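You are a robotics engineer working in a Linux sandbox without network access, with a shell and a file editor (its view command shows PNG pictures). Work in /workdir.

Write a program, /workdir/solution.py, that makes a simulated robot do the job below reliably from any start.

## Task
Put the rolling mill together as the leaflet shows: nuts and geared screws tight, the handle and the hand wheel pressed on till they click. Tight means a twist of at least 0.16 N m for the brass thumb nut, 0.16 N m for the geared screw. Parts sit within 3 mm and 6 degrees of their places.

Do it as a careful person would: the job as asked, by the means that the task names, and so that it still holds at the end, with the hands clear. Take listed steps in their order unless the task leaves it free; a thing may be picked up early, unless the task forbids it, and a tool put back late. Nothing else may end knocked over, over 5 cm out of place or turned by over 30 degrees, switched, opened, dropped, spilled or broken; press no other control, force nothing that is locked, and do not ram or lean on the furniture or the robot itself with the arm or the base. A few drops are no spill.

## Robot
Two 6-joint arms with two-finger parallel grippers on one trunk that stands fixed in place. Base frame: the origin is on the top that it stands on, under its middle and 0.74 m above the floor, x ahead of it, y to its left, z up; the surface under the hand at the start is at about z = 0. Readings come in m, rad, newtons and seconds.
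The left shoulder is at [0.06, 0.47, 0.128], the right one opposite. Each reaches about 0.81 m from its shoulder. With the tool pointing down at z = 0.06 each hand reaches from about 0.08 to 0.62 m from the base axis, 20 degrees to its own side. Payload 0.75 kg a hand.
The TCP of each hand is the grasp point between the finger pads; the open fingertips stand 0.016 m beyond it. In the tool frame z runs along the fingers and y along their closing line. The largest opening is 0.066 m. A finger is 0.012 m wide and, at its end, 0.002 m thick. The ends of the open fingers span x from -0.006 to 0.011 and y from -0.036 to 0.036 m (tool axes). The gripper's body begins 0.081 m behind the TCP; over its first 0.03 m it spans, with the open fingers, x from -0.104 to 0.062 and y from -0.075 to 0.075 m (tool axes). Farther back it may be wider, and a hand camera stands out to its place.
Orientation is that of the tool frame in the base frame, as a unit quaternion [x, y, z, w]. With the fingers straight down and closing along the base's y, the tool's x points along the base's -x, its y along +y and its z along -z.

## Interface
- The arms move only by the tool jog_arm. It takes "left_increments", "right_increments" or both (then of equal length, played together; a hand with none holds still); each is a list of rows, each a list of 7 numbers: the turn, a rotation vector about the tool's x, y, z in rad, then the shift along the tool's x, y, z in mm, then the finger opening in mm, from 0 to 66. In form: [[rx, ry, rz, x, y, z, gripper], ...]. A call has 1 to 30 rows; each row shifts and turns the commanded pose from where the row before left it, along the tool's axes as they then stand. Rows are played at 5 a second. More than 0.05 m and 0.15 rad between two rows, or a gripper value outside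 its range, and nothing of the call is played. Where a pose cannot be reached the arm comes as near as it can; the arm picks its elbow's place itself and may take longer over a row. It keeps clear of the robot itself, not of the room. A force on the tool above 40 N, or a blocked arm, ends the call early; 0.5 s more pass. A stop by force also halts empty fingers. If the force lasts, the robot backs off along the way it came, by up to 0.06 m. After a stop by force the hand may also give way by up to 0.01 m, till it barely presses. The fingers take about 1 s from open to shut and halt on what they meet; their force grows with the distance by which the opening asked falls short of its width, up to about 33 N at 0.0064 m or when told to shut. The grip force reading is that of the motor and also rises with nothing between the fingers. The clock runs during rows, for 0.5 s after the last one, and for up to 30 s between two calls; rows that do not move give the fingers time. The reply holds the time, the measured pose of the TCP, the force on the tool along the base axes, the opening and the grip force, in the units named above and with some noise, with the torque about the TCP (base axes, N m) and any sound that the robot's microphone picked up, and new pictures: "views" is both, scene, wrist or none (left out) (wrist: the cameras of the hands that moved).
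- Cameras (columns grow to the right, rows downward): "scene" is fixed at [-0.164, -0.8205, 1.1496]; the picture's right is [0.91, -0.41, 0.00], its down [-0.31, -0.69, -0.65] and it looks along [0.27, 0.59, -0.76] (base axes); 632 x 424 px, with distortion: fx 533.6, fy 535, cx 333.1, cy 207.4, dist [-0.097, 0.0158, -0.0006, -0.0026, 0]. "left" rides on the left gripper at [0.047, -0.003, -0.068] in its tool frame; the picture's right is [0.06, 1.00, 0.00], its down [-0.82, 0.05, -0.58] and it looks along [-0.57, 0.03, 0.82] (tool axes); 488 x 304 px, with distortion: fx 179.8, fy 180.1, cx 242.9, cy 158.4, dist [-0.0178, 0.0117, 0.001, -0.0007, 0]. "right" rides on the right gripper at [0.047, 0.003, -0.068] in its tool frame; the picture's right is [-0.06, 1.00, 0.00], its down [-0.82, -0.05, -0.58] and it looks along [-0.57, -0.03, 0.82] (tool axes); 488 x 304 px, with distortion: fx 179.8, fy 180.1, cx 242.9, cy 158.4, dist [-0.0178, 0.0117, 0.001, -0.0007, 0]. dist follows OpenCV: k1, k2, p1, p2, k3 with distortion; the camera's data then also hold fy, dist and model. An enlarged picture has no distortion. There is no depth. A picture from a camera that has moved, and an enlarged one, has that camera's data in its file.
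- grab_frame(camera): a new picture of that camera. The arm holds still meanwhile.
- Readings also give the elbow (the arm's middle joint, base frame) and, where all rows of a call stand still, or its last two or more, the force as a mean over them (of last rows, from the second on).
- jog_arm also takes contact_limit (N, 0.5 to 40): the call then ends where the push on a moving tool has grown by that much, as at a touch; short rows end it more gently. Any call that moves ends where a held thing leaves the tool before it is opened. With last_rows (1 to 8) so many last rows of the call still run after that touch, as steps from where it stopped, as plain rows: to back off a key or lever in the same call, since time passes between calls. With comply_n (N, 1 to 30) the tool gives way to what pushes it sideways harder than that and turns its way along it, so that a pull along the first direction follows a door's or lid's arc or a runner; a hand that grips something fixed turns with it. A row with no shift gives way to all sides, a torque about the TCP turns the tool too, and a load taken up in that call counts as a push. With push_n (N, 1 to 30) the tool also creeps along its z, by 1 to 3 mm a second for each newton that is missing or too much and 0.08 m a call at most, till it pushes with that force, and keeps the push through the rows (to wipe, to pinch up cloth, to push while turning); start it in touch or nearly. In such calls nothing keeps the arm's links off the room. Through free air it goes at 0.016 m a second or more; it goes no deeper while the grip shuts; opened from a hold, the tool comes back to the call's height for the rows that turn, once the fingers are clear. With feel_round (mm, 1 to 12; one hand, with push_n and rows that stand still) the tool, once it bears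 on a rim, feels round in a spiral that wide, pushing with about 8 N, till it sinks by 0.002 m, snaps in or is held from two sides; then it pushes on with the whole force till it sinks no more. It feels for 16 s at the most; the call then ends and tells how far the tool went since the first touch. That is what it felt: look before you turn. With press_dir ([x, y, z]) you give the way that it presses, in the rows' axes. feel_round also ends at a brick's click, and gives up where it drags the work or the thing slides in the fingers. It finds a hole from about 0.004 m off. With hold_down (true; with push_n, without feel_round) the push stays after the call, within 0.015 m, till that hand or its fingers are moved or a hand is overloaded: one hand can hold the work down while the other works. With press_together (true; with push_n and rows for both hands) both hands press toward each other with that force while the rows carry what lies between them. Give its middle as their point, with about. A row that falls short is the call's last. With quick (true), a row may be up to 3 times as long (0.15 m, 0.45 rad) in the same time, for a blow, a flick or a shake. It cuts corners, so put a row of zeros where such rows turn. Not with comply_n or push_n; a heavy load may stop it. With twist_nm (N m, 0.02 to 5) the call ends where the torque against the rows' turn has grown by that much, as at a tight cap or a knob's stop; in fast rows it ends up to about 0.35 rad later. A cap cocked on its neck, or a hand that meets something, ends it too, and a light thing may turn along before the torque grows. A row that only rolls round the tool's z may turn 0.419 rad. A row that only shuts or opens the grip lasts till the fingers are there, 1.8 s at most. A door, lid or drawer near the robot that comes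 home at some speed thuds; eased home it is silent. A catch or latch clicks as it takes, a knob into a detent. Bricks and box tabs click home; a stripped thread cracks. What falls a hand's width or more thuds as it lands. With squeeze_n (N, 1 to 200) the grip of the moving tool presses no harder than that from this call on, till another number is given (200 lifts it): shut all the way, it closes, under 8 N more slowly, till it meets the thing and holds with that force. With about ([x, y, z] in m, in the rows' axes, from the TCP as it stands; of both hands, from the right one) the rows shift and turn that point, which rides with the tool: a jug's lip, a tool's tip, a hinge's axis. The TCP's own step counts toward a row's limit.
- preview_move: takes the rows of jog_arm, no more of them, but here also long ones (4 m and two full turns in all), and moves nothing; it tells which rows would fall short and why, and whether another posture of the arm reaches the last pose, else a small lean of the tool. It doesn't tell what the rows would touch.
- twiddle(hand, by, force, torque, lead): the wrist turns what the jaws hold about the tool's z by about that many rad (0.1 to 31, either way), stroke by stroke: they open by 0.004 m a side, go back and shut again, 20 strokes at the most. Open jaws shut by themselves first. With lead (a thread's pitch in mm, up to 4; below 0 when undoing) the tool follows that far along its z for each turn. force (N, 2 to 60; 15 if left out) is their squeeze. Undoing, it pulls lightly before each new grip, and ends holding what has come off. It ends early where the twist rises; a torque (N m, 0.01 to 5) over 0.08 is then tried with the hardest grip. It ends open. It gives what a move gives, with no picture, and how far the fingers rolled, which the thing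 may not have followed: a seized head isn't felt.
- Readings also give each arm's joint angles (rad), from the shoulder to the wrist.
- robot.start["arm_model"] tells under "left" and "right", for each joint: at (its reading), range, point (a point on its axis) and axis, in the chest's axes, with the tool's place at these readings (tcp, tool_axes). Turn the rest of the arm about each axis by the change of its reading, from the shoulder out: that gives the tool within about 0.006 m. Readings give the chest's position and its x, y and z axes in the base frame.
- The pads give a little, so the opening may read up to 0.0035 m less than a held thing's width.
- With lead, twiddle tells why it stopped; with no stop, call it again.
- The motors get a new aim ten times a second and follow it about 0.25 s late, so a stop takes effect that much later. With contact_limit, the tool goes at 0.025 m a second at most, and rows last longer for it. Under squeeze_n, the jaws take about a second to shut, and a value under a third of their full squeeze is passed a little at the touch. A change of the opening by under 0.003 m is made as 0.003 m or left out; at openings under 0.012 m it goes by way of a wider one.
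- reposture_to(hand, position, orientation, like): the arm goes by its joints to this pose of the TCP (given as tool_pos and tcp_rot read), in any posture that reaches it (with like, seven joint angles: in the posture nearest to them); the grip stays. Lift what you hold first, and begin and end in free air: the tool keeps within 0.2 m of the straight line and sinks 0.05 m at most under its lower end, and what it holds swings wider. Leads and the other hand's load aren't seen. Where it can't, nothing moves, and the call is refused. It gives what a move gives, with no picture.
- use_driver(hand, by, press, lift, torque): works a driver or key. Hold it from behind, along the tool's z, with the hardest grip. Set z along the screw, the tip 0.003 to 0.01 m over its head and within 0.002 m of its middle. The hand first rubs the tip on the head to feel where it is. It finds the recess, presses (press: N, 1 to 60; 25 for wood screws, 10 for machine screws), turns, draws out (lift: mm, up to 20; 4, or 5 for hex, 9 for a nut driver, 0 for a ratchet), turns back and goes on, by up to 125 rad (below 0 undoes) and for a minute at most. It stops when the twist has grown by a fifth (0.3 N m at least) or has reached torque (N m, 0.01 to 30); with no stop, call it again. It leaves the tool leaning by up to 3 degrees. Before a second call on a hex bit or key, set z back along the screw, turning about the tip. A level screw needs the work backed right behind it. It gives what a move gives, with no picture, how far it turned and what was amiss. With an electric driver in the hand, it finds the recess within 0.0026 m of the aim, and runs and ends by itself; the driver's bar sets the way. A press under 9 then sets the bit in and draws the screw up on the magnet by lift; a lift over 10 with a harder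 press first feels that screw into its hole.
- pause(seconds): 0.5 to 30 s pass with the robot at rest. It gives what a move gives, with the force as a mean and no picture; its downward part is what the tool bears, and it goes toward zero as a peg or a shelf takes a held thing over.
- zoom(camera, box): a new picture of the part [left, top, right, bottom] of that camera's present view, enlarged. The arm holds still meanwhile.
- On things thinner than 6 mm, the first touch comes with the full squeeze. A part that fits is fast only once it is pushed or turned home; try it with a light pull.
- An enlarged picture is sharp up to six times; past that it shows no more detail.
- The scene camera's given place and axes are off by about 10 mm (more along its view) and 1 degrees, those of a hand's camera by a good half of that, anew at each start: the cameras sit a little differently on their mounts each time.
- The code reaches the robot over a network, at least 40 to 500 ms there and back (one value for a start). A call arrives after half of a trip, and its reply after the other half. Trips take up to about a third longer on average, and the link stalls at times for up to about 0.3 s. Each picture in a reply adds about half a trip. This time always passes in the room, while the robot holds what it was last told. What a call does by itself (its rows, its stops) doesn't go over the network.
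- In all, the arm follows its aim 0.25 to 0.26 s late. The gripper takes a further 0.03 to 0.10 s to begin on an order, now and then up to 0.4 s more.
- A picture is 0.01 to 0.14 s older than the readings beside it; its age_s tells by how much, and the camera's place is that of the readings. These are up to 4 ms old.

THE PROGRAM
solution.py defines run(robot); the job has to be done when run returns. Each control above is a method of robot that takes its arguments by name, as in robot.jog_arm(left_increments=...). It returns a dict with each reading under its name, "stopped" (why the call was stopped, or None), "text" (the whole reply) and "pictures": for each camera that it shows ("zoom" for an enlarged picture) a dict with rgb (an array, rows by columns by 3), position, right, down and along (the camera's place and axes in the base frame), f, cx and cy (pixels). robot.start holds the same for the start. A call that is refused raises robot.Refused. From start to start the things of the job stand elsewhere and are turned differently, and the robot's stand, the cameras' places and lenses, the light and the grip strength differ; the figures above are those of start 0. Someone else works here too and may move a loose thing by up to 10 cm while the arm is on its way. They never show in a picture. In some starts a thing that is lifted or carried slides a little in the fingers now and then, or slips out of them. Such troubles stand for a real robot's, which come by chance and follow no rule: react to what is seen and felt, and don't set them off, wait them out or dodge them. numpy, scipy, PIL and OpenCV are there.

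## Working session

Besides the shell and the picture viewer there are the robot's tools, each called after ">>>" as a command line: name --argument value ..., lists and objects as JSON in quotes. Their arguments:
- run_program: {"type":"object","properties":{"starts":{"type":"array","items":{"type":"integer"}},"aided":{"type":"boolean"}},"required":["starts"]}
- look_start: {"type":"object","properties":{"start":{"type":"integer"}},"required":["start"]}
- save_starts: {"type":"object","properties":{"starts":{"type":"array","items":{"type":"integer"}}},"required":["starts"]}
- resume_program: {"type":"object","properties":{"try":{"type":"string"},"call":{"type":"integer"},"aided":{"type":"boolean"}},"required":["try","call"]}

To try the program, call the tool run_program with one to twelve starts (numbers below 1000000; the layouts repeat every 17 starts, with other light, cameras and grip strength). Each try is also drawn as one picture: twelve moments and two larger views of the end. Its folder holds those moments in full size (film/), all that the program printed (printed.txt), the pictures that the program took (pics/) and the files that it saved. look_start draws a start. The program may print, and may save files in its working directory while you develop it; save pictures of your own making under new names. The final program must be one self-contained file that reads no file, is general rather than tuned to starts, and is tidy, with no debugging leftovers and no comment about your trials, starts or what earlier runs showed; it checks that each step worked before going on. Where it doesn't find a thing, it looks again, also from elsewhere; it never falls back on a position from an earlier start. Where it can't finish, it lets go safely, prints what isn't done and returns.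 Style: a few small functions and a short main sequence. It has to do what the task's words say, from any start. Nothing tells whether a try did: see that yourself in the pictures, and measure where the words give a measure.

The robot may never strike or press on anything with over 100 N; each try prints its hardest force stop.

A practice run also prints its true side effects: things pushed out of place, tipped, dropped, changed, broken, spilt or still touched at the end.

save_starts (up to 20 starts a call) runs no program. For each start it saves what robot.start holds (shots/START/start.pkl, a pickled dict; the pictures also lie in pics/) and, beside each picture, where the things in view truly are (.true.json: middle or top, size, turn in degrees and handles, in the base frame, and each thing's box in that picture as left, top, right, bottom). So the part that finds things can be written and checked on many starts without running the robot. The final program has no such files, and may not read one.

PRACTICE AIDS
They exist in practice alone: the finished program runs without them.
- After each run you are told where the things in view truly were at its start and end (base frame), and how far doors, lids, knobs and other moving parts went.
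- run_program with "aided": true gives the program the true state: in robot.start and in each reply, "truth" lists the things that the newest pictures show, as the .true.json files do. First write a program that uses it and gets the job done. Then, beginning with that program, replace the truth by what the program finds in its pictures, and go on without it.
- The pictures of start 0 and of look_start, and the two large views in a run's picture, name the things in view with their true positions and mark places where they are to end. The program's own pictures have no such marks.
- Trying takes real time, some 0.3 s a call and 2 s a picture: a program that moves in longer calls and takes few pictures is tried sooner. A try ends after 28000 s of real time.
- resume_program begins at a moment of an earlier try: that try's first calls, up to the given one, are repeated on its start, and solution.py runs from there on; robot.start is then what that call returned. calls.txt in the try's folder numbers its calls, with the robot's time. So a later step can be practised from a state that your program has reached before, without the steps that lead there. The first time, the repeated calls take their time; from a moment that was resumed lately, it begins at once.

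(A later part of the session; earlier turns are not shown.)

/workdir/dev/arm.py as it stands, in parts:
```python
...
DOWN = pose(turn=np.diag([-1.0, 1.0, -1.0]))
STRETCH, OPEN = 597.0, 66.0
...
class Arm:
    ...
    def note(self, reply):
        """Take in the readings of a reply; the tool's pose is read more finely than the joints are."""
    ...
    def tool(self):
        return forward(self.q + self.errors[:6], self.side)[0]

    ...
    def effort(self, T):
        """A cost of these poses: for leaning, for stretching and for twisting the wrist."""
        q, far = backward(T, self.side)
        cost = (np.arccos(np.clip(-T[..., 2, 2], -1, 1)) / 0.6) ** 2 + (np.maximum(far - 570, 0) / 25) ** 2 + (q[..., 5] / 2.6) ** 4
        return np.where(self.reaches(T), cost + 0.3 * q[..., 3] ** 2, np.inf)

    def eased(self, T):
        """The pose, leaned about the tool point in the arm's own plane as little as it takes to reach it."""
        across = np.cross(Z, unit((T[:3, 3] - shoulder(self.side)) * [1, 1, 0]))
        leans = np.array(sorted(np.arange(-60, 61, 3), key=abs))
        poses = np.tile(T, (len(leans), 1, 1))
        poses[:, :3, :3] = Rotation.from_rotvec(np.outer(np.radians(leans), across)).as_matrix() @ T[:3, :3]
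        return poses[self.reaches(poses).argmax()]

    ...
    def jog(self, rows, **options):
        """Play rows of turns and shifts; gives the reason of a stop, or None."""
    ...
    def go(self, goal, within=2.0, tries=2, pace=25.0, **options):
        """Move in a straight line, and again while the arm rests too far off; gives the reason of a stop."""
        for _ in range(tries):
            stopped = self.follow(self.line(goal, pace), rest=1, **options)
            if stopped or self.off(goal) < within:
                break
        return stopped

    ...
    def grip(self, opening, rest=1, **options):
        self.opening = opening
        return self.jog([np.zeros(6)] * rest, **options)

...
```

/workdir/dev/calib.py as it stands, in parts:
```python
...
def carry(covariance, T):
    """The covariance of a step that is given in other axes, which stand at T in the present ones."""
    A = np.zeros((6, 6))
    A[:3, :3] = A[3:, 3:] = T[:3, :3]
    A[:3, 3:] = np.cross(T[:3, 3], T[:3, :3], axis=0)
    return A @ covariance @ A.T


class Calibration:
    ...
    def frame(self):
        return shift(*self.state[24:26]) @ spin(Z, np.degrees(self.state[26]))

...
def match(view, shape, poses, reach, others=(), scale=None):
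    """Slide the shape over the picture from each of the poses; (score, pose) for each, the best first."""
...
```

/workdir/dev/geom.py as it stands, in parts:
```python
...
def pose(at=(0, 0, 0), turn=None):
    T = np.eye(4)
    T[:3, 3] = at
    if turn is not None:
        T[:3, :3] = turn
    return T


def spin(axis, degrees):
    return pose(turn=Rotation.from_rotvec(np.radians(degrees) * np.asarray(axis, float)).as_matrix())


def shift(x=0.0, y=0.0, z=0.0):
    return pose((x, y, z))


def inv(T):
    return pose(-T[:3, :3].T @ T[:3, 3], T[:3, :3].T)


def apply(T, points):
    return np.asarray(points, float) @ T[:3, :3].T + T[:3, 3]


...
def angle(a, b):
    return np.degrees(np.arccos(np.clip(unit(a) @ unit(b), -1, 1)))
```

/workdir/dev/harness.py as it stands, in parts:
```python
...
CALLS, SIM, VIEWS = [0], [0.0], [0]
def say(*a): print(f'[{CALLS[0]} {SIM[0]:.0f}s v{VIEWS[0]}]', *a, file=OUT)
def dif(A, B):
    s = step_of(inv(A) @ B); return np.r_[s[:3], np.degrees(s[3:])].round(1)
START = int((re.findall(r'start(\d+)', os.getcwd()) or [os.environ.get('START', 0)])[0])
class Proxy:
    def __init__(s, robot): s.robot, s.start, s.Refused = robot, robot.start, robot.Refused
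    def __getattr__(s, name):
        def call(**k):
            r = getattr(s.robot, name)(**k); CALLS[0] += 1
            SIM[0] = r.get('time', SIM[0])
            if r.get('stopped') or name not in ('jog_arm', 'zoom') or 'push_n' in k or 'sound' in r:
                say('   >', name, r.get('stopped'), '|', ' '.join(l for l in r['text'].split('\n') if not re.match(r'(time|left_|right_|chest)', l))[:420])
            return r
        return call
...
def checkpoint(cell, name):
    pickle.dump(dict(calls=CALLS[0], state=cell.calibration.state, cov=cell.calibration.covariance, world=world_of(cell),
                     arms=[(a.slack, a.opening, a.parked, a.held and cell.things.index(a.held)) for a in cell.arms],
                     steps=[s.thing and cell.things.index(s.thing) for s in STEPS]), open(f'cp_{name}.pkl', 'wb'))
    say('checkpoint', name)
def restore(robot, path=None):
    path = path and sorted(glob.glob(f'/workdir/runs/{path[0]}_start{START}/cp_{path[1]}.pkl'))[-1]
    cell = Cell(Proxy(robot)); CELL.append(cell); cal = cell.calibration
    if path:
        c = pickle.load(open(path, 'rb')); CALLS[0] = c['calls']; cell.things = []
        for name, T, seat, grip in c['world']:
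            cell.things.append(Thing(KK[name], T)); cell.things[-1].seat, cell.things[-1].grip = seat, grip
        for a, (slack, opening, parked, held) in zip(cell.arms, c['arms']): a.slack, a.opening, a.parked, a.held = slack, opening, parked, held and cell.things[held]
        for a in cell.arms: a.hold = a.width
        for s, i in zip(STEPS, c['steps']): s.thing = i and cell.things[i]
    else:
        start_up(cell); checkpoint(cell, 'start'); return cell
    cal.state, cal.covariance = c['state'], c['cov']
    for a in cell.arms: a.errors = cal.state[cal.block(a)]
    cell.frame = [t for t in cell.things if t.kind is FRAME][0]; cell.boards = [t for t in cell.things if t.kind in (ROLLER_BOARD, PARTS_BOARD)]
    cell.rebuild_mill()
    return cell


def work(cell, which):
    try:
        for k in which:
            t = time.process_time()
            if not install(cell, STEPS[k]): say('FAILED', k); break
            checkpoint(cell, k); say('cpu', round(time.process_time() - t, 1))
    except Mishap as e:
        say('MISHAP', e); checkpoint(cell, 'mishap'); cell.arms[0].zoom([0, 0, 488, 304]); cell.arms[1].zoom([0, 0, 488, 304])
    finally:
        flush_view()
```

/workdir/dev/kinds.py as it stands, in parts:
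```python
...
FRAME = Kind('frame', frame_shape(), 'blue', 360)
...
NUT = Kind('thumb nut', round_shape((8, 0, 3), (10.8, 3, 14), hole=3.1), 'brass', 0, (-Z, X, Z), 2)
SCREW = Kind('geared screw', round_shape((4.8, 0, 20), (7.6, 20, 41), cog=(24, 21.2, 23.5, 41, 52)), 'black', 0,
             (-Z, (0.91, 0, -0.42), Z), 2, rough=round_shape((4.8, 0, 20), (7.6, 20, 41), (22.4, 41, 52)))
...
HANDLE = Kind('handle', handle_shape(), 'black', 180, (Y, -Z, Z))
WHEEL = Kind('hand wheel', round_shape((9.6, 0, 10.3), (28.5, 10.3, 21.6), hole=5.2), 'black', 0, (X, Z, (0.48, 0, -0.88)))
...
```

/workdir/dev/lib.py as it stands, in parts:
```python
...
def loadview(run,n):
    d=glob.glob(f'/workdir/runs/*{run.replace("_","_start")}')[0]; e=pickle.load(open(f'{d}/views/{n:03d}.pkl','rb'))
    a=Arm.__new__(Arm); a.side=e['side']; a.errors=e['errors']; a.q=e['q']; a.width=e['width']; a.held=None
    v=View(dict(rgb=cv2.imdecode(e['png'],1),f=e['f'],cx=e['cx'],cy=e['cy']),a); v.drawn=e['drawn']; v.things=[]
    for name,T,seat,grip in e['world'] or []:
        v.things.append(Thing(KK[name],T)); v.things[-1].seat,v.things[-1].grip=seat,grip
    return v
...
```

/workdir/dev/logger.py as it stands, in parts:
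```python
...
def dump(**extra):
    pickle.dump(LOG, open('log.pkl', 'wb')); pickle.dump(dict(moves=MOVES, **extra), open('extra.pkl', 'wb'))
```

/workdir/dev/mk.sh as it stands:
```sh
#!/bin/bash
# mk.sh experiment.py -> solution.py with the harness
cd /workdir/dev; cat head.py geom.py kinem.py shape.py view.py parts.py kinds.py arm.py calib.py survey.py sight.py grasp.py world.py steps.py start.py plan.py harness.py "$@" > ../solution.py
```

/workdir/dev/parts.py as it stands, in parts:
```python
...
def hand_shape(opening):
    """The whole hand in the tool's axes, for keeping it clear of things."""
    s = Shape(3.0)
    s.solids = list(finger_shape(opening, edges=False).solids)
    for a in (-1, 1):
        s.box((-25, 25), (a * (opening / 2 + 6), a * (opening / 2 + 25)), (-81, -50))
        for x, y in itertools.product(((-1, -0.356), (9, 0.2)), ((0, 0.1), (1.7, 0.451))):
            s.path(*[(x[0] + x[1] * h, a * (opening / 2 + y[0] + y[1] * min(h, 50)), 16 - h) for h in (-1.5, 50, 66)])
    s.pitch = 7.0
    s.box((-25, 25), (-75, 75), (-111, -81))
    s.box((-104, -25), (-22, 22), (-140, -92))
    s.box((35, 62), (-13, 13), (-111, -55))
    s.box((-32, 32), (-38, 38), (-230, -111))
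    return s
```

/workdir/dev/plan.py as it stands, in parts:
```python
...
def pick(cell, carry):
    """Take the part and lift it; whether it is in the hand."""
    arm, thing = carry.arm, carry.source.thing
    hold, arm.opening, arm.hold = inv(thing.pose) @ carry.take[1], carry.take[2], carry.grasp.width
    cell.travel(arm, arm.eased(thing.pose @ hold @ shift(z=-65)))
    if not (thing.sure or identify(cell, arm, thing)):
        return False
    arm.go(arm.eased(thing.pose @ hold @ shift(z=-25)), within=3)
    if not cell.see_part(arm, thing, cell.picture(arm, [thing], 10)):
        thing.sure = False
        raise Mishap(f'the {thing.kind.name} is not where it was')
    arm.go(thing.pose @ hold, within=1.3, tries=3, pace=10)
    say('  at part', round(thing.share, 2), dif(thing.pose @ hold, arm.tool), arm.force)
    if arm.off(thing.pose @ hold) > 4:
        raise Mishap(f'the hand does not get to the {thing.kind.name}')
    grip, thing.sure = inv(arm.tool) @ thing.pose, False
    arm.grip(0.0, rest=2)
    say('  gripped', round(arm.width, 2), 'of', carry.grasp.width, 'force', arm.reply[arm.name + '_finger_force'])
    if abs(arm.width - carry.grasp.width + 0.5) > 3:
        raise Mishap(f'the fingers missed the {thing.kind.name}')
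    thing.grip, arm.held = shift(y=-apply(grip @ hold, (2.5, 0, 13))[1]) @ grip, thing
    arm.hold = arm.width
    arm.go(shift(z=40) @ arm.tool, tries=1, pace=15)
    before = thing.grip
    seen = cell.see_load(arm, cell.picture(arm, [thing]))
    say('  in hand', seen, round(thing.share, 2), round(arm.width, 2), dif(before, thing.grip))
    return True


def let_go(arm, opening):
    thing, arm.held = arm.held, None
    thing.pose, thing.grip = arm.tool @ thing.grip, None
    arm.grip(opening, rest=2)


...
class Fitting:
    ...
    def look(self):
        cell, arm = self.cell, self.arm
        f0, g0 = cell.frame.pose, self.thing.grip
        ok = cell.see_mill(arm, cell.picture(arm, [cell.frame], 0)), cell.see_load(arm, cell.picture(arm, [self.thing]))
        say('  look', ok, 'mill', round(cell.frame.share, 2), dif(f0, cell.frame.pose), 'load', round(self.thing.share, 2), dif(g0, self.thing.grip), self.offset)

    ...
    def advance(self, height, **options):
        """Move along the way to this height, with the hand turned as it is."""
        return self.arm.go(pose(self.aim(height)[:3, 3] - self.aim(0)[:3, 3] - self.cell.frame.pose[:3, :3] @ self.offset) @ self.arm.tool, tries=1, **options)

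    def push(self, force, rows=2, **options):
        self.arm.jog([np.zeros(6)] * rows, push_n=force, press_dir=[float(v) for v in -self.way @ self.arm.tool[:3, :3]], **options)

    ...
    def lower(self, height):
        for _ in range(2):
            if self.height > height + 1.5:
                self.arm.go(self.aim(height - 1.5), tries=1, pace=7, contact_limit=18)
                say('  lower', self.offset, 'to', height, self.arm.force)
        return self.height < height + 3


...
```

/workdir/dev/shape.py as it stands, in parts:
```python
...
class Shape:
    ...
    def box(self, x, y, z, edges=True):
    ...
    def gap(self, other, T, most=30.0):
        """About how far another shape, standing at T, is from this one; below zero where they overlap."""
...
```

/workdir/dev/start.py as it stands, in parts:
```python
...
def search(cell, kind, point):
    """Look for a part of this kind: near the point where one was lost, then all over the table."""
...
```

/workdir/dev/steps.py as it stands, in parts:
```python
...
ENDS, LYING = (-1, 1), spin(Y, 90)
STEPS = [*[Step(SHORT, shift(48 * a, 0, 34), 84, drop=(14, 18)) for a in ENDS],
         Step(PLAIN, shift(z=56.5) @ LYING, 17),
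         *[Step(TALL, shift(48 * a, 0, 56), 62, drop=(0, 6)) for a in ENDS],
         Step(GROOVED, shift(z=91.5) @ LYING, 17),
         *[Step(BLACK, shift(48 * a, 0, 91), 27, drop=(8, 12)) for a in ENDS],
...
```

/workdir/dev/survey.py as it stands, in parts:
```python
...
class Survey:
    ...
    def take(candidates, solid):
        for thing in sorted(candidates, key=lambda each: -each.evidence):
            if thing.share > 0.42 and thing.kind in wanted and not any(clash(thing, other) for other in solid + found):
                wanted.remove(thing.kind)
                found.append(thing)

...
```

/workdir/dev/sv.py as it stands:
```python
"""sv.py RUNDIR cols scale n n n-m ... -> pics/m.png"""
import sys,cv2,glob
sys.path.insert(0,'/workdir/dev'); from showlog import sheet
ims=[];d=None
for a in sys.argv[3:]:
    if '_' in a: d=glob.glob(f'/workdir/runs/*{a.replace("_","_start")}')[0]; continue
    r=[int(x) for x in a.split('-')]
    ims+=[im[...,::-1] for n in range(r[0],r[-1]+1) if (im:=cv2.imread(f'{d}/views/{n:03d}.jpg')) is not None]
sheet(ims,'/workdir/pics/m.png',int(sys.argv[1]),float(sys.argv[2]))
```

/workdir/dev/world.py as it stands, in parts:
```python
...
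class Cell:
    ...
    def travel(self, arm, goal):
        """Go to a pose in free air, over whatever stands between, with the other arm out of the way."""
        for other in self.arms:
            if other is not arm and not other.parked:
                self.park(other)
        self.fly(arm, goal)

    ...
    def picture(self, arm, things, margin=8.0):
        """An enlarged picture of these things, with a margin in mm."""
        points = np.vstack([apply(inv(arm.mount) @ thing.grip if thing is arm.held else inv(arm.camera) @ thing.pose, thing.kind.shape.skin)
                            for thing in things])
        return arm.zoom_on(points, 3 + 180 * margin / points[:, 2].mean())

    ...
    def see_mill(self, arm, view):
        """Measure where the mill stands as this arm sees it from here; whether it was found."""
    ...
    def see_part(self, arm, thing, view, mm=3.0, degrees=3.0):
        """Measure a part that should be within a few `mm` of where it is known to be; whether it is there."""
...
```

```bash
cd /workdir; sed -i 's/    except Mishap as e:/    except Exception as e:\n        import traceback; say(traceback.format_exc()[-900:])/' dev/harness.py; f(){ grep -v '> jog' $1 | cut -c1-150; }; f runs/017_start4/out.txt | sed -n '1,12p;14,75p'
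```

```text
[12 16s v5] find [318.  -0.  30.] 0.6787807737397421
[14 20s v6] left frame 0.82 [-0.8 -1.9 -1.5 -0.4  0.2 -0.2] [0.77 0.21]
[16 25s v7] left frame 0.78 [-1.2 -0.7 -1.  -0.   0.2 -0.1] [0.75 0.14]
[18 31s v8] left frame 0.74 [ 0.8 -0.4  0.4  0.  -0.1 -0.1] [0.76 0.05]
[20 34s v9] left frame 0.75 [-0.2 -0.4  0.  -0.   0.  -0. ] [0.61 0.24]
[22 40s v10] left frame 0.77 [ 0.3 -0.   0.   0.   0.  -0.1] [0.83 0.04]
[25 50s v11] right frame 0.82 [ 1.6 11.  10.3  2.9 -1.8  2.6] [0.68 0.07]
[27 56s v12] right frame 0.69 [ 0.6 -1.1 -0.2 -0.1 -0.1 -0. ] [0.68 0.28]
[29 61s v13] right frame 0.68 [-0.   0.1  0.2  0.1 -0.   0. ] [0.73 0.04]
[31 65s v14] right frame 0.74 [ 0.7 -0.4 -0.4  0.  -0.1  0. ] [0.62 0.11]
[33 69s v15] right frame 0.71 [-0.6  0.3  0.2  0.   0.1  0. ] [0.57 0.13]
[59 121s v27] world [('robot', [54.0, 0.0, 130.0], 0.0), ('frame', [316.0, -14.0, 76.0], 0.0), ('roller board', [344.0, 257.0, 16.0], np.float64(0.65)
[59 121s v27] PLAN short bearing [187.   3.  11.] left 0.6 w 29.2 tilt 8 8 drop 14.0 direct
[62 161s v28]   identify short bearing ('short bearing', 0.89, array([ 0.76,  0.6 , -0.07]), 0)
[66 168s v29]   at part 0.89 [ 1.1  0.2  0.6  0.2 -0.1  0.2] [-0.2  2.6  0.4]
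[67 170s v29]   gripped 28.8 of 29.2 force 33.0
[69 172s v30]   in hand True 0.93 28.8 [-0.  -0.7 -1.  -0.3 -0.1 -0.1]
[74 183s v32]   look (True, True) mill 0.69 [ 0.2 -0.4  0.4  0.1  0.   0.1] load 0.9 [-0.   0.1 -0.1  0.5  0.1 -0. ] [-0.44  0.42 96.09]
[75 186s v32]   near [ 0.08 -0.53 87.63] 0.55
[76 188s v32]   trim [ 0.08 -0.43 87.63] 0.56
[77 189s v32]   trim [ 0.2  -0.34 87.55] 0.55
[78 191s v32]   down [-0.48  1.13 78.28] entry 84 [ 0.8 -3.  -0.4]
[79 195s v32]   lower [-0.24  1.46 16.06] to 14.0 [-0.5  2.4 10.1]
[80 197s v32]   lower [-0.13  1.57 16.05] to 14.0 [-0.2  3.  12. ]
[85 203s v34]   confirm True 0.9 [-0.29 -0.82  1.95] 2.2
[85 203s v34] checkpoint 0
[85 203s v34] cpu 2.3
[85 203s v34] PLAN short bearing [436. -24.  11.] right 0.7 w 29.2 tilt 15 15 drop 14.0 direct
[88 214s v35]   identify short bearing ('short bearing', 0.9, array([0.43, 1.72, 0.21]), 0)
[93 222s v36]   at part 0.92 [-0.5  2.  -1.4 -0.4 -0.1 -0. ] [-2.6 -3.8  0.2]
[94 224s v36]   gripped 28.8 of 29.2 force 33.1
[96 226s v37]   in hand True 0.9 28.8 [-0.1 -0.9  0.2 -0.5  0.1 -0.2]
[101 238s v39]   look (True, True) mill 0.76 [-0.8  0.4 -0.2 -0.2  0.   0.2] load 0.97 [-0.   0.1  0.1  0.2 -0.  -0. ] [ 0.14 -0.14 96.64]
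[102 242s v39]   near [ 1.64 -0.31 92.84] 0.61
[103 244s v39]   near [ 0.66 -1.14 87.18] 0.31
[104 245s v39]   trim [-0.77  0.23 86.19] 0.6
[105 246s v39]   trim [ 0.79  1.   85.99] 0.19
[106 248s v39]   down [-0.15 -0.45 75.77] entry 84 [ 2.   2.4 -0.6]
[107 252s v39]   lower [-0.9   0.25 17.1 ] to 14.0 [ 3.9  4.5 13.7]
[108 254s v39]   lower [-1.    0.29 17.1 ] to 14.0 [ 4.9  5.3 16.9]
[112 259s v41]   look (True, True) mill 0.73 [-0.2 -0.  -0.1 -0.   0.  -0.1] load 0.97 [ 0.  -0.  -0.  -0.  -0.1 -0. ] [ 0.81  0.75 95.93]
[113 263s v41]   near [-0.19  1.28 91.83] 0.65
[114 265s v41]   near [ 0.58  1.35 85.3 ] 0.44
[115 266s v41]   trim [ 0.35 -0.72 86.24] 0.21
[116 267s v41]   trim [ 0.26 -0.62 86.49] 0.25
[117 270s v41]   down [ 0.28 -0.18 77.22] entry 84 [ 1.7  2.6 -1. ]
[118 274s v41]   lower [ 0.34  0.22 17.79] to 14.0 [0.7 1.6 7.2]
[119 275s v41]   lower [-0.91  0.16 17.48] to 14.0 [-5.5 -7.7  7.6]
[123 281s v43]   look (True, True) mill 0.75 [ 0.1  0.   0.1  0.1 -0.   0.1] load 0.97 [-0.  0.  0.  0.  0.  0.] [ 0.1   1.2  97.32]
[124 284s v43]   near [-1.51  1.06 91.31] 0.63
[125 286s v43]   near [ 1.03 -0.19 85.97] 0.12
[126 287s v43]   trim [-0.55 -0.34 86.23] 0.42
[127 289s v43]   trim [ 0.38  1.46 85.52] 0.62
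[128 291s v43]   down [ 0.35 -0.75 77.42] entry 84 [ 5.1  5.3 -0.7]
[129 295s v43]   lower [-0.85  0.37 17.59] to 14.0 [-1.1 -0.7  6.7]
[130 297s v43]   lower [-0.91  0.39 17.42] to 14.0 [ 1.5  1.6 14.8]
[134 302s v45]   look (True, True) mill 0.75 [ 0.2 -0.   0.1 -0.   0.  -0.1] load 0.97 [ 0.  0.  0. -0. -0.  0.] [ 0.27  1.61 96.67]
[135 305s v45]   near [-0.26  0.18 89.07] 0.35
[136 308s v45]   down [-0.52  0.08 80.24] entry 84 [ 4.2  5.7 -0.4]
[137 312s v45]   lower [-0.83  0.19 19.22] to 14.0 [ 0.1 -0.9  0.9]
[138 314s v45]   lower [-0.95  0.3  17.28] to 14.0 [-5.3 -7.4  5.7]
[139 318s v45] MISHAP the short bearing does not go in [321. -61. 142.]
```

```bash
cd /workdir/dev; python3 - <<'E'
from lib import *
for run,n,h0,h in (('017_4',32,96.09,16.05),('017_4',39,96.64,17.1),):
    v=loadview(run,n); F=[t for t in v.things if t.kind is FRAME][0].pose
    T=shift(z=h-h0)@v.arm.tool
    for p in ((48,26,146),(48,-26,132),(-48,-26,146),(-48,26,132),(48,26,118),(48,-26,118),(-48,26,118),(-48,-26,118)): print(p,apply(inv(T)@F,p).round(1))
    print()
E
grep -E "lower|PLAN" ../runs/017_start9/out.txt | cut -c1-110 | head -6;  grep -E "lower|PLAN|confirm|MISHAP|search|felt" ../runs/017_start0/out.txt | cut -c1-130
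```

```text
(48, 26, 146) [-34.4 -96.8 -65.9]
(48, -26, 132) [ 19.  -96.7 -58.9]
(-48, -26, 146) [ 17.1  -0.8 -73.2]
(-48, 26, 132) [-32.6  -0.7 -52.5]
(48, 26, 118) [-30.7 -96.6 -38.1]
(48, -26, 118) [ 20.8 -96.7 -45. ]
(-48, 26, 118) [-30.7  -0.6 -38.6]
(-48, -26, 118) [ 20.8  -0.7 -45.5]

(48, 26, 146) [  7.9  -0.1 -72.5]
(48, -26, 132) [-39.3  -0.4 -46.5]
(-48, -26, 146) [-42.2 -96.4 -60.3]
(-48, 26, 132) [ 11.6 -96.2 -59.2]
(48, 26, 118) [ 14.6  -0.2 -45.3]
(48, -26, 118) [-35.9  -0.4 -32.9]
(-48, 26, 118) [ 15.  -96.2 -45.6]
(-48, -26, 118) [-35.5 -96.4 -33.1]

[60 129s v27] PLAN short bearing [207. 125.  11.] left 1.2 w 29.2 tilt 15 15 drop 14.0 direct
[76 192s v32] PLAN short bearing [216. 134.  11.] left 0.5 w 29.2 tilt 7 8 drop 14.0 direct
[91 223s v37] PLAN short bearing [221. 120.  11.] left 1.2 w 29.2 tilt 15 15 drop 14.0 direct
[108 260s v42]   lower [ 0.33  1.08 18.19] to 14.0 [-0.1  1.1 -2.7]
[109 261s v42]   lower [ 0.54  1.09 18.07] to 14.0 [-2.5  3.  10.2]
[118 279s v44]   lower [-0.23  1.15 18.35] to 14.0 [-2.9  4.7 15.1]
[59 134s v27] PLAN short bearing [147. 169.  11.] left 0.6 w 29.2 tilt 7 8 drop 14.0 direct
[80 213s v32]   lower [-0.38 -0.35 11.51] to 14.0 [ 0.6 -1.1  0.9]
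[85 224s v34]   confirm True 0.97 [-0.29  0.29 -1.26] 0.2
[85 224s v34] PLAN short bearing [184. 522.  11.] left 0.7 w 44 tilt 0 0 drop 0.0 [110.  60.   0.]
[104 273s v38] PLAN short bearing [110.  60.  11.] left 0.4 w 29.2 tilt 8 7 drop 14.0 direct
[124 316s v43]   lower [-0.25 -0.42 14.09] to 14.0 [ 1.2 -3.6  0.6]
[128 321s v45]   confirm True 0.76 [-0.65  0.07 -0.88] 0.2
[128 321s v45] PLAN plain roller [378. 306.  32.] left 0.4 w 32 tilt 8 7 drop 0.0 direct
[150 364s v50]   lower [0.11 0.33 0.1 ] to 0.0 [ 1.3 -1.   6.7]
[155 371s v52]   confirm True 0.64 [-0.11  0.35 -0.63] 0.3
[155 371s v52] PLAN tall bearing [404. 107.  17.] left 0.7 w 29.2 tilt 8 8 drop 0.0 direct
[174 412s v57]   lower [ 0.05  0.19 -0.09] to 0.0 [-0.5  0.8  8.5]
[179 422s v59]   confirm True 0.99 [ 0.59 -0.11 -0.88] 0.7
[179 422s v59] PLAN tall bearing [422. -38.  17.] right 0.8 w 29.2 tilt 8 7 drop 0.0 direct
[199 475s v64]   felt [-0.83  0.99  0.19] [ 0.4 -0.1  1.4]
[205 489s v66]   confirm True 0.94 [-0.27 -0.12 -0.93] 0.7
[205 489s v66] PLAN grooved roller [440. 318.  32.] left 0.0 w 32 tilt 0 0 drop 0.0 direct
[227 536s v71]   lower [ 0.04  0.16 -1.7 ] to 0.0 [ 0.1  0.3 -1.5]
[232 542s v73]   confirm True 0.71 [-0.38 -0.29 -1.59] 0.6
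[232 542s v73] PLAN pressure block [139. 228.   9.] left 1.1 w 29.2 tilt 0 0 drop 9.333333333333334 direct
[249 578s v78]   lower [-0.4  -0.18  8.07] to 9.333333333333334 [ 0.  -0.3  0.2]
[254 587s v80]   confirm True 0.93 [-0.58 -0.41 -1.12] 0.7
[254 587s v80] PLAN pressure block [517. 304.   9.] left 1.1 w 29.2 tilt 0 0 drop 9.333333333333334 direct
[274 629s v85]   lower [-0.1  -1.28 11.57] to 9.333333333333334 [ 1.1 -1.5  0.1]
[275 630s v85]   lower [-0.37 -1.34  8.62] to 9.333333333333334 [-1.2  4.  -2. ]
[280 636s v87]   confirm True 0.92 [ 0.56 -0.67 -1.69] 0.9
[280 636s v87] PLAN feed table [ 372. -427.   33.] right 0.9 w 53.6 tilt 8 7 drop 0.0 direct
[303 703s v92]   felt [-3.39 -2.68 24.86] [ 4.4  9.6 11.9]
[315 738s v94]   felt [-2.66 -2.21 24.68] [-1.7 -0.6 14. ]
[326 772s v96]   felt [-3.63 -0.36 24.75] [ 0.8  4.9 11.8]
[337 806s v98]   felt [-7.56 -1.43 28.68] [ 5.6 24.2 10.3]
[338 807s v98] MISHAP the feed table does not go in [243.  53. 116.]
```

```bash
cd /workdir; f(){ grep -v '> jog' $1 | cut -c1-150; }; f runs/017_start0/out.txt | sed -n '/PLAN feed/,$p' | head -24; f runs/017_start7/out.txt | sed -n '/PLAN feed/,$p' | head -18;  f runs/017_start7/out.txt | grep -E "MISHAP|search"; python3 dev/sv.py 3 0.62 017_0 88-92 017_7 82-85
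```

```text
[280 636s v87] PLAN feed table [ 372. -427.   33.] right 0.9 w 53.6 tilt 8 7 drop 0.0 direct
[284 648s v88]   identify feed table ('feed table', 0.81, array([-0.49, -3.47, -1.39]), 1)
[289 657s v89]   at part 0.84 [ 1.1  1.2  1.1  0.1  0.2 -0.4] [-1.9  0.3 -1.7]
[290 659s v89]   gripped 53.3 of 53.6 force 32.9
[292 661s v90]   in hand True 0.74 53.3 [-0.5  1.3  0.2  0.7  0.2  0.1]
[296 672s v92]   look (True, True) mill 0.53 [ 0.5 -1.5 -0.8  0.1  0.   0.1] load 0.64 [-0.1 -0.1  0.2  0.   0.  -0.1] [ 0.37  0.89 27.25]
[297 676s v92]   near [-2.4   1.57 26.38] 1.05
[298 678s v92]   near [-0.95  0.48 25.08] 0.45
[299 680s v92]   near [-1.54  0.5  24.91] 0.84
[300 681s v92]   trim [-1.53  0.46 24.95] 0.81
[301 683s v92]   trim [-1.4   0.36 24.92] 0.77
[302 686s v92]   down [-3.51  0.74 24.8 ] entry 14 [ 2.6  6.1 21.1]
[303 703s v92]   felt [-3.39 -2.68 24.86] [ 4.4  9.6 11.9]
[308 707s v94]   look (True, True) mill 0.55 [0.  0.2 0.2 0.1 0.  0.1] load 0.65 [-0.   0.1  0.   0.1  0.   0.1] [ 0.31 -2.96 24.78]
[309 710s v94]   near [ 0.11 -2.38 24.71] 0.21
[310 712s v94]   near [-1.88 -0.71 24.96] 1.75
[311 714s v94]   near [-1.94 -1.5  24.98] 1.38
[312 716s v94]   trim [-1.93 -1.6  24.97] 1.32
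[313 718s v94]   trim [-0.77 -3.04 24.6 ] 2.1
[314 720s v94]   down [-3.3  -2.06 24.1 ] entry 14 [ 1.2 13.2 24.5]
[315 738s v94]   felt [-2.66 -2.21 24.68] [-1.7 -0.6 14. ]
[319 740s v96]   look (True, True) mill 0.57 [-0.2 -0.2 -0.2 -0.1  0.1 -0.1] load 0.65 [ 0.2  0.1  0.1  0.  -0.2 -0. ] [-0.8  -1.2  25.01]
[320 744s v96]   near [-0.7  -0.83 24.84] 1.43
[321 746s v96]   near [-0.86 -0.83 24.72] 1.37
[280 544s v89] PLAN feed table [ 411. -440.   33.] right 1.0 w 53.6 tilt 8 7 drop 0.0 direct
[283 556s v90]   identify feed table ('feed table', 0.99, array([ 1.69,  0.74, -0.52]), 2)
[286 560s v91]   at part 0.9 [ 0.1 -0.5  1.3  0.2 -0.   0.1] [ 0.2 -0.3  2.7]
[287 562s v91]   gripped 53.5 of 53.6 force 28.6
[289 564s v92]   in hand True 0.86 53.5 [ 0.5 -1.1  1.7 -1.2 -0.6 -0.3]
[294 575s v94]   look (True, True) mill 0.68 [-0.4 -0.7  0.4  0.1 -0.1  0.1] load 0.85 [-0.4 -3.4 -3.4 -4.   0.4  0.2] [ 0.68  4.69 24.67]
[295 577s v94]   near [ 0.77 -0.19 26.06] 0.14
[296 579s v94]   near [ 0.3  -0.08 25.91] 0.46
[297 581s v94]   near [ 0.16  0.36 25.64] 0.69
[298 582s v94]   trim [ 0.17  0.21 25.68] 0.64
[299 585s v94]   down [-1.94  1.62 25.88] entry 14 [-2.7 -8.  35.4]
[300 600s v94]   felt [-11.56  -4.4   29.74] [-3.3 -5.8 -1.6]
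[305 605s v96]   look (True, True) mill 0.65 [-0.5 -0.  -1.2 -0.   0.2 -0.1] load 0.94 [-0.4 -2.4 -1.3 -2.4  0.4  0.1] [ 3.02 -0.98 26.97]
[306 607s v96]   near [ 2.17  0.27 27.17] 0.74
[307 609s v96]   near [ 0.11  0.45 27.95] 1.18
[308 612s v96]   near [-0.24  0.7  27.74] 1.23
[309 613s v96]   trim [-0.05 -0.3  27.61] 0.76
[310 616s v96]   down [-1.86  0.65 27.86] entry 14 [-6.2 -4.5 36.8]
[334 697s v100] MISHAP the feed table does not go in [272.  40. 111.]
```

View /workdir/pics/m.png

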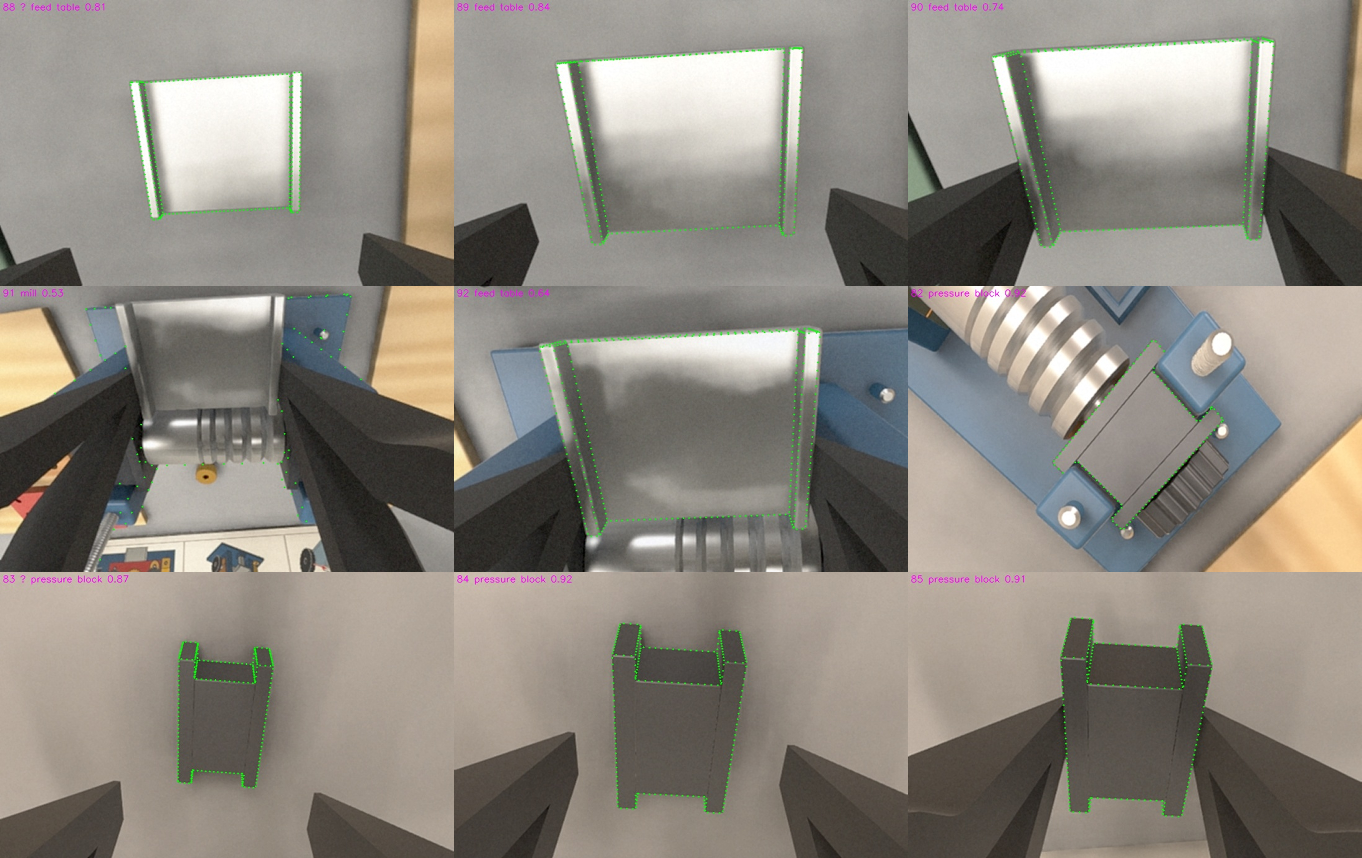

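```bash
cd /workdir/dev; python3 - <<'E'
from lib import *
for run,n,h0,h in (('017_0',92,27.25,24.8),('017_7',94,24.67,25.8)):
    v=loadview(run,n); F=[t for t in v.things if t.kind is FRAME][0].pose; th=[t for t in v.things if t.grip is not None][0]
    T=shift(z=h-h0)@v.arm.tool
    print('tool in frame',(inv(F)@T)[:3].round(2),'grip',th.grip[:3,3])
    for p in ((48,-26,132),(-48,-26,146),(48,26,146),(39,-35,118),(39,-17,118),(-39,-35,118),(-39,-17,118),(0,-16,90),(0,0,106)): print(p,apply(inv(T)@F,p).round(1))
    for hh in (0,10,25): print(hh,hand_shape(53).gap(FRAME.shape,inv(shift(z=hh-h)@T)@F))
E
```

```text
tool in frame [[  0.    -1.     0.01  -0.49]
 [ -0.99  -0.    -0.12 -28.99]
 [  0.12  -0.    -0.99 110.21]] grip [ 3.51 -0.33 72.55]
(48, -26, 132) [ -0.1 -48.6 -21.7]
(-48, -26, 146) [  1.3  47.3 -36.1]
(48, 26, 146) [-50.  -48.9 -42. ]
(39, -35, 118) [  7.1 -39.5  -6.8]
(39, -17, 118) [-10.8 -39.6  -9. ]
(-39, -35, 118) [ 6.8 38.5 -7.2]
(-39, -17, 118) [-11.1  38.4  -9.4]
(0, -16, 90) [-15.4  -0.4  18.5]
(0, 0, 106) [-29.3  -0.6   0.6]
0 -8.926610946655273
10 -6.383523941040039
25 -6.137035369873047
tool in frame [[ -0.    -1.     0.01   0.61]
 [ -0.99   0.    -0.15 -27.82]
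 [  0.15  -0.01  -0.99 112.53]] grip [ 2.71  0.69 70.49]
(48, -26, 132) [  0.9 -47.5 -19.3]
(-48, -26, 146) [  3.3  48.4 -33.6]
(48, 26, 146) [-48.4 -47.4 -40.8]
(39, -35, 118) [  7.8 -38.4  -4.1]
(39, -17, 118) [-10.  -38.4  -6.8]
(-39, -35, 118) [ 8.  39.6 -4.6]
(-39, -17, 118) [-9.8 39.6 -7.2]
(0, -16, 90) [-15.    0.8  20.5]
(0, 0, 106) [-28.5   0.7   2.3]
0 -8.758687973022461
10 -5.612970352172852
25 -4.541500091552734
```

```bash
cd /workdir/dev; python3 - <<'E'
s=open('plan.py').read()
s=s.replace('''    hold, arm.opening, arm.hold = inv(thing.pose) @ carry.take[1], carry.take[2], carry.grasp.width
''','''    hold, arm.opening, arm.hold = carry.grasp.tool, carry.take[2], carry.grasp.width
    thing.pose = carry.take[1] @ inv(hold)
''')
s=s.replace("        return self.height < height + 3\n","        return self.height < height + (3 if height == 0 else 7)\n")
open('plan.py','w').write(s)
s=open('parts.py').read()
s=s.replace("s.box((-25, 25), (-75, 75), (-111, -81))","s.box((-25, 25), (-75, 75), (-111, -72))")
open('parts.py','w').write(s)
s=open('steps.py').read()
s=s.replace("84, drop=(14, 18))","84, drop=(14, 23))").replace("shift(z=91.5) @ LYING","shift(z=90.3) @ LYING")
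open('steps.py','w').write(s)
E
grep -E "PLAN|identify|at part|gripp" ../runs/017_start9/out.txt | cut -c1-140 | head; grep -h trim ../runs/017_start*/out.txt | wc -l; python3 sv.py 3 0.55 017_9 28-37
```

```text
[60 129s v27] PLAN short bearing [207. 125.  11.] left 1.2 w 29.2 tilt 15 15 drop 14.0 direct
[63 168s v28]   identify short bearing ('short bearing', 0.89, array([ 0.88,  0.41, -0.74]), 0)
[66 174s v29]   at part 0.9 [ 0.7 -0.4  1.4 -0.1  0.1  0.3] [ 0.4 -0.2  2.1]
[67 175s v29]   gripped 28.9 of 29.2 force 32.2
[76 192s v32] PLAN short bearing [216. 134.  11.] left 0.5 w 29.2 tilt 7 8 drop 14.0 direct
[78 199s v33]   identify short bearing ('short bearing', 0.82, array([ 0.84,  0.04, -0.58]), 0)
[81 204s v34]   at part 0.84 [-0.9 -0.7  0.  -0.  -0.3 -0.3] [ 0.1 -0.1  1.4]
[82 206s v34]   gripped 28.7 of 29.2 force 31.9
[91 223s v37] PLAN short bearing [221. 120.  11.] left 1.2 w 29.2 tilt 15 15 drop 14.0 direct
[93 230s v38]   identify short bearing ('short bearing', 0.9, array([ 1.24,  0.02, -0.75]), 0)
59
```

View /workdir/pics/m.png

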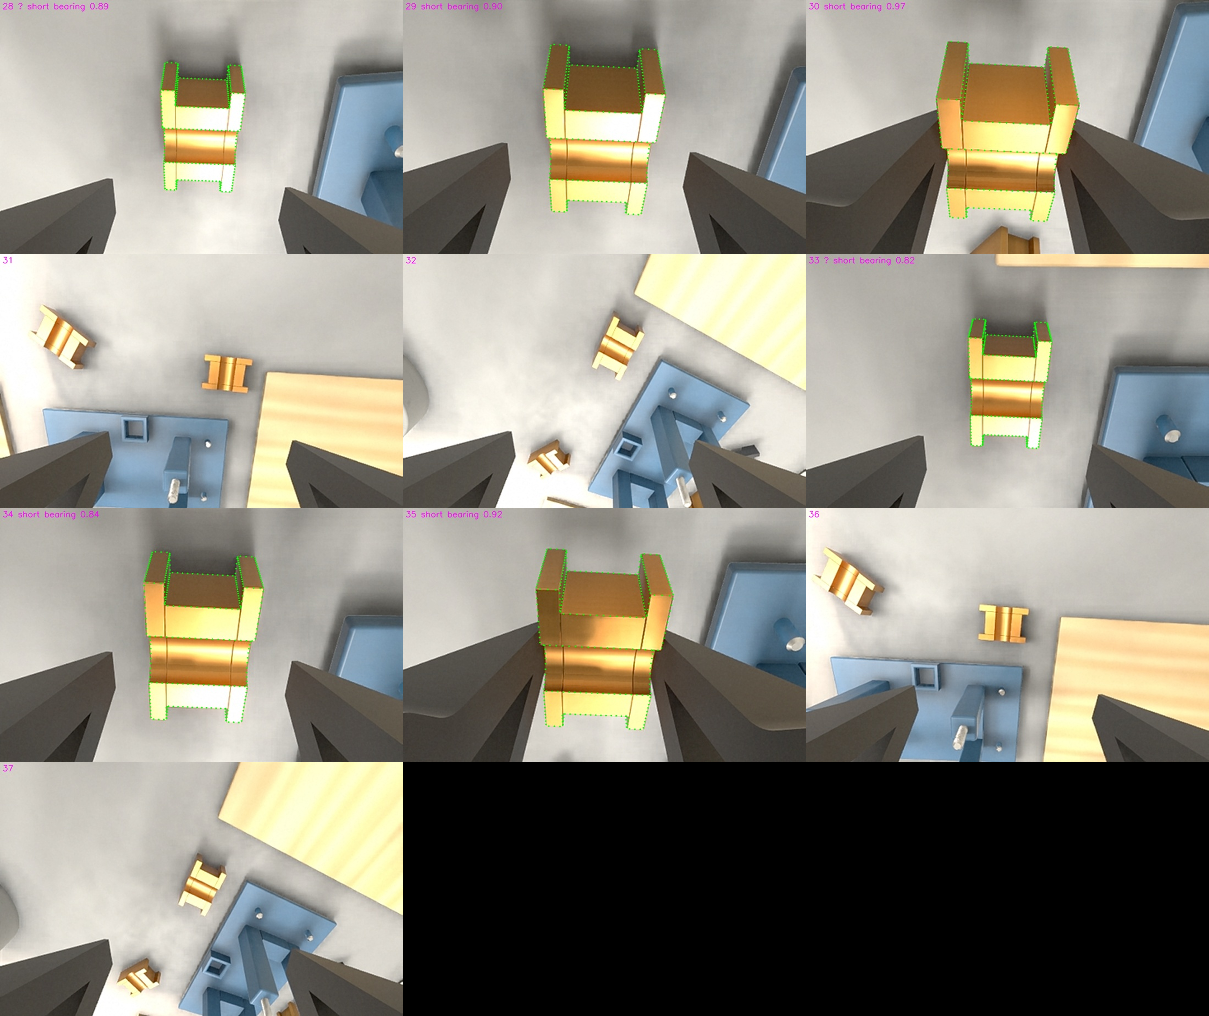

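```bash
cd /workdir; sed -n '/PLAN short/,$p' runs/017_start9/out.txt | grep -E "> jog|MISHAP|in hand|search" | cut -c1-330 | head -12; python3 - <<'E'
import re,glob,numpy as np
np.set_printoptions(precision=2,suppress=True)
R={}
for f in glob.glob('/workdir/runs/017_start*/out.txt'):
    last=None
    for l in open(f):
        if 'PLAN feed' in l: break
        m=re.search(r'\]\s+(near|trim|down) \[([^\]]*)\]',l)
        if m:
            v=np.array(m.group(2).split(),float); a=np.hypot(*v[:2])
            R.setdefault(m.group(1),[]).append((a,last if last is not None else np.nan)); last=a
for k,v in R.items():
    v=np.array(v); print(k,len(v),'after',np.percentile(v[:,0],[25,50,75,90]),'before',np.nanpercentile(v[:,1],[25,50,75,90]))
E
```

```text
[69 177s v30]   in hand True 0.97 28.9 [-0.1 -0.   0.8 -0.3  0.2 -0.3]
[70 180s v30]    > jog_arm stopped in row 4 (left hand): the held thing left the tool; the commanded pose is now the measured one | left joints allow a turn about the tool's z of: [2.269, -3.665] stopped in row 4 (left hand): the held thing left the tool; the commanded pose is now the measured one
[70 180s v30] MISHAP the short bearing slipped out of the fingers [213. 111. 131.]
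[76 192s v32] search 0 [('short bearing', [216.0, 134.0, 11.0], np.float64(0.79), 0)]
[84 208s v35]   in hand True 0.92 28.7 [-0.1 -0.2  0.8 -0.   0.2  0.1]
[85 210s v35]    > jog_arm stopped in row 7 (left hand): the held thing left the tool; the commanded pose is now the measured one | left joints allow a turn about the tool's z of: [2.443, -3.491] stopped in row 7 (left hand): the held thing left the tool; the commanded pose is now the measured one
[85 210s v35] MISHAP the short bearing slipped out of the fingers [219. 121. 208.]
[91 223s v37] search 0 [('short bearing', [221.0, 120.0, 11.0], np.float64(0.78), 0)]
[99 239s v40]   in hand True 0.96 28.9 [-0.1  1.8 -1.3  0.7  0.3 -0.3]
[108 260s v42]    > jog_arm stopped in row 15 (left hand): the force on the tool changed by as much as was asked; the commanded pose now lies on the row's line, as far along as the tool got | left joints allow a turn about the tool's z of: [4.189, -1.745] stopped in row 15 (left hand): the force on the tool changed by as much as
[141 324s v48] MISHAP the short bearing does not go in [314.  95. 137.]
near 41 after [0.59 0.98 1.39 1.7 ] before [0.42 0.74 1.2  1.75]
trim 45 after [0.53 0.77 1.03 1.38] before [0.62 0.84 1.3  1.46]
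down 28 after [0.29 0.56 0.81 1.04] before [0.32 0.66 0.99 1.07]
```

```bash
cd /workdir/dev; python3 - <<'E'
s=open('harness.py').read()
s=s.replace("            SIM[0] = r.get('time', SIM[0])\n","""            SIM[0] = r.get('time', SIM[0])
            if name != 'zoom': pickle.dump((CALLS[0], name, k, {a: b for a, b in r.items() if a not in ('pictures', 'truth')}), JOGS); JOGS.flush()
""")
s=s.replace("class Proxy:","JOGS = open('jogs.pkl', 'wb')\nclass Proxy:")
s=s.replace("""say('   >', name, r.get('stopped'), '|', ' '.join(l for l in r['text'].split('\\n') if not re.match(r'(time|left_|right_|chest)', l))[:420])""",
"""say('   >', name, ' '.join(l for l in r['text'].split('\\n') if not re.match(r'(time|left_|right_|chest|(left|right) joints allow)', l))[:420])""")
s=s.replace("def restore(robot, path=None):","def restore(robot, path=None, fresh=False):")
s=s.replace("CALLS[0] = c['calls']; cell.things = []","CALLS[0] = 0 if fresh else c['calls']; cell.things = []")
s=s.replace("        for a in cell.arms: a.hold = a.width\n","        for a in cell.arms:\n            a.hold = a.width\n            if fresh: a.slack, a.parked, a.opening = np.zeros(6), False, OPEN\n")
open('harness.py','w').write(s)
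E
cat > x1.py <<'E'
def where(cell, arm, thing, seat, guess):
    thing.pose = cell.frame.pose @ pose(guess) @ seat
    ok = cell.see_part(arm, thing, cell.picture(arm, [thing], 14), 3, 3)
    off = (inv(cell.frame.pose) @ thing.pose)[:3, 3] - seat[:3, 3]
    say('  where', ok, round(thing.share, 2), off, 'tilt', angle(thing.pose[:3, 2], (cell.frame.pose @ seat)[:3, 2]).round(1))
    return off
def twiddle(cell, arm, thing, seat, lead, by):
    for k in range(9):
        z = arm.tool[2, 3]
        r = arm.note(arm.robot.twiddle(hand=arm.name, by=by, torque=0.2, lead=lead))
        arm.opening = arm.width
        say('  twiddled dz', round(arm.tool[2, 3] - z, 2), 'w', round(arm.width, 1), arm.force, 'q5', arm.q[5].round(2), r[arm.name + '_wrist_torque'])
        off = where(cell, arm, thing, seat, (inv(cell.frame.pose) @ thing.pose)[:3, 3] * Z - seat[:3, 3] * Z + Z * (arm.tool[2, 3] - z))
        if r['stopped'] or 'twist' in r['text'] and 'no stop' not in r['text'] and k > 3: break
def SPECIAL(cell, fitting, carry):
    arm, thing, step = fitting.arm, fitting.thing, fitting.step
    checkpoint(cell, 'special')
    fitting.advance(step.entry - 5, pace=3); say('  down', fitting.offset, arm.force)
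    if fitting.height > step.entry - 2.5:
        fitting.push(6, feel_round=2); say('  felt', fitting.offset, arm.force)
    fitting.look()
    if step.kind is WHEEL:
        for f in (10, 20, 30):
            fitting.push(f, rows=10); say('  pushed', f, fitting.offset, arm.force); fitting.look()
            if 'click' in arm.reply['text']: break
    if step.kind is NUT or step.kind is SCREW and carry.grasp.slant < 1:
        thing.pose, thing.grip, arm.held = arm.tool @ thing.grip, None, None
        twiddle(cell, arm, thing, fitting.seat, 1.5, 6.3)
        arm.grip(arm.width + 8)
        arm.go(shift(z=30) @ arm.tool)
    else:
        h = fitting.height
        let_go(arm, carry.put[2])
        arm.go(arm.eased(arm.tool @ shift(z=-35)), tries=1, pace=10)
        where(cell, arm, thing, fitting.seat, step.way * h)
        if step.kind in (SCREW, HANDLE):
            arm.go(arm.eased(shift(z=50) @ arm.tool), tries=1)
            P = np.array([thing.pose @ spin(Z, a) @ shift(z=46.5 + 10 if step.kind is SCREW else 25.5 + 16) @ shift(0 if step.kind is SCREW else 4) @ DOWN for a in range(0, 360, 10)])
            arm = min(cell.arms, key=lambda a: a.effort(P).min()); T = P[arm.effort(P).argmin()]; hold = inv(thing.pose) @ T
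            arm.opening = 60 if step.kind is SCREW else 0
            cell.travel(arm, arm.eased(shift(z=35) @ T)); cell.see_mill(arm, cell.picture(arm, [cell.frame], 0))
            where(cell, arm, thing, fitting.seat, step.way * h)
            if step.kind is SCREW:
                arm.go(thing.pose @ hold, within=1, tries=3, pace=8); say('  regrip', dif(thing.pose @ hold, arm.tool))
                twiddle(cell, arm, thing, fitting.seat, 1.5, 12.6); arm.grip(60)
            else:
                arm.go(shift(z=3) @ thing.pose @ hold, pace=8)
                for f in (10, 20, 30):
                    z = arm.tool[2, 3]; arm.jog([np.zeros(6)] * 10, push_n=f); say('  pushed', f, round(arm.tool[2, 3] - z, 1), arm.force)
                    if 'click' in arm.reply['text']: break
                arm.opening = 40
            arm.go(arm.eased(shift(z=35) @ arm.tool))
    return fitting.seat
def run(robot):
    work(restore(robot, ('017', 'start'), True), {0: [8, 9, 10, 11, 12, 13, 14], 7: [8, 10, 15, 16, 17], 4: [0, 1, 2, 3, 4, 19], 9: [9, 10, 17, 18, 11]}[START])
E
./mk.sh x1.py
```

```text
(no output)
```

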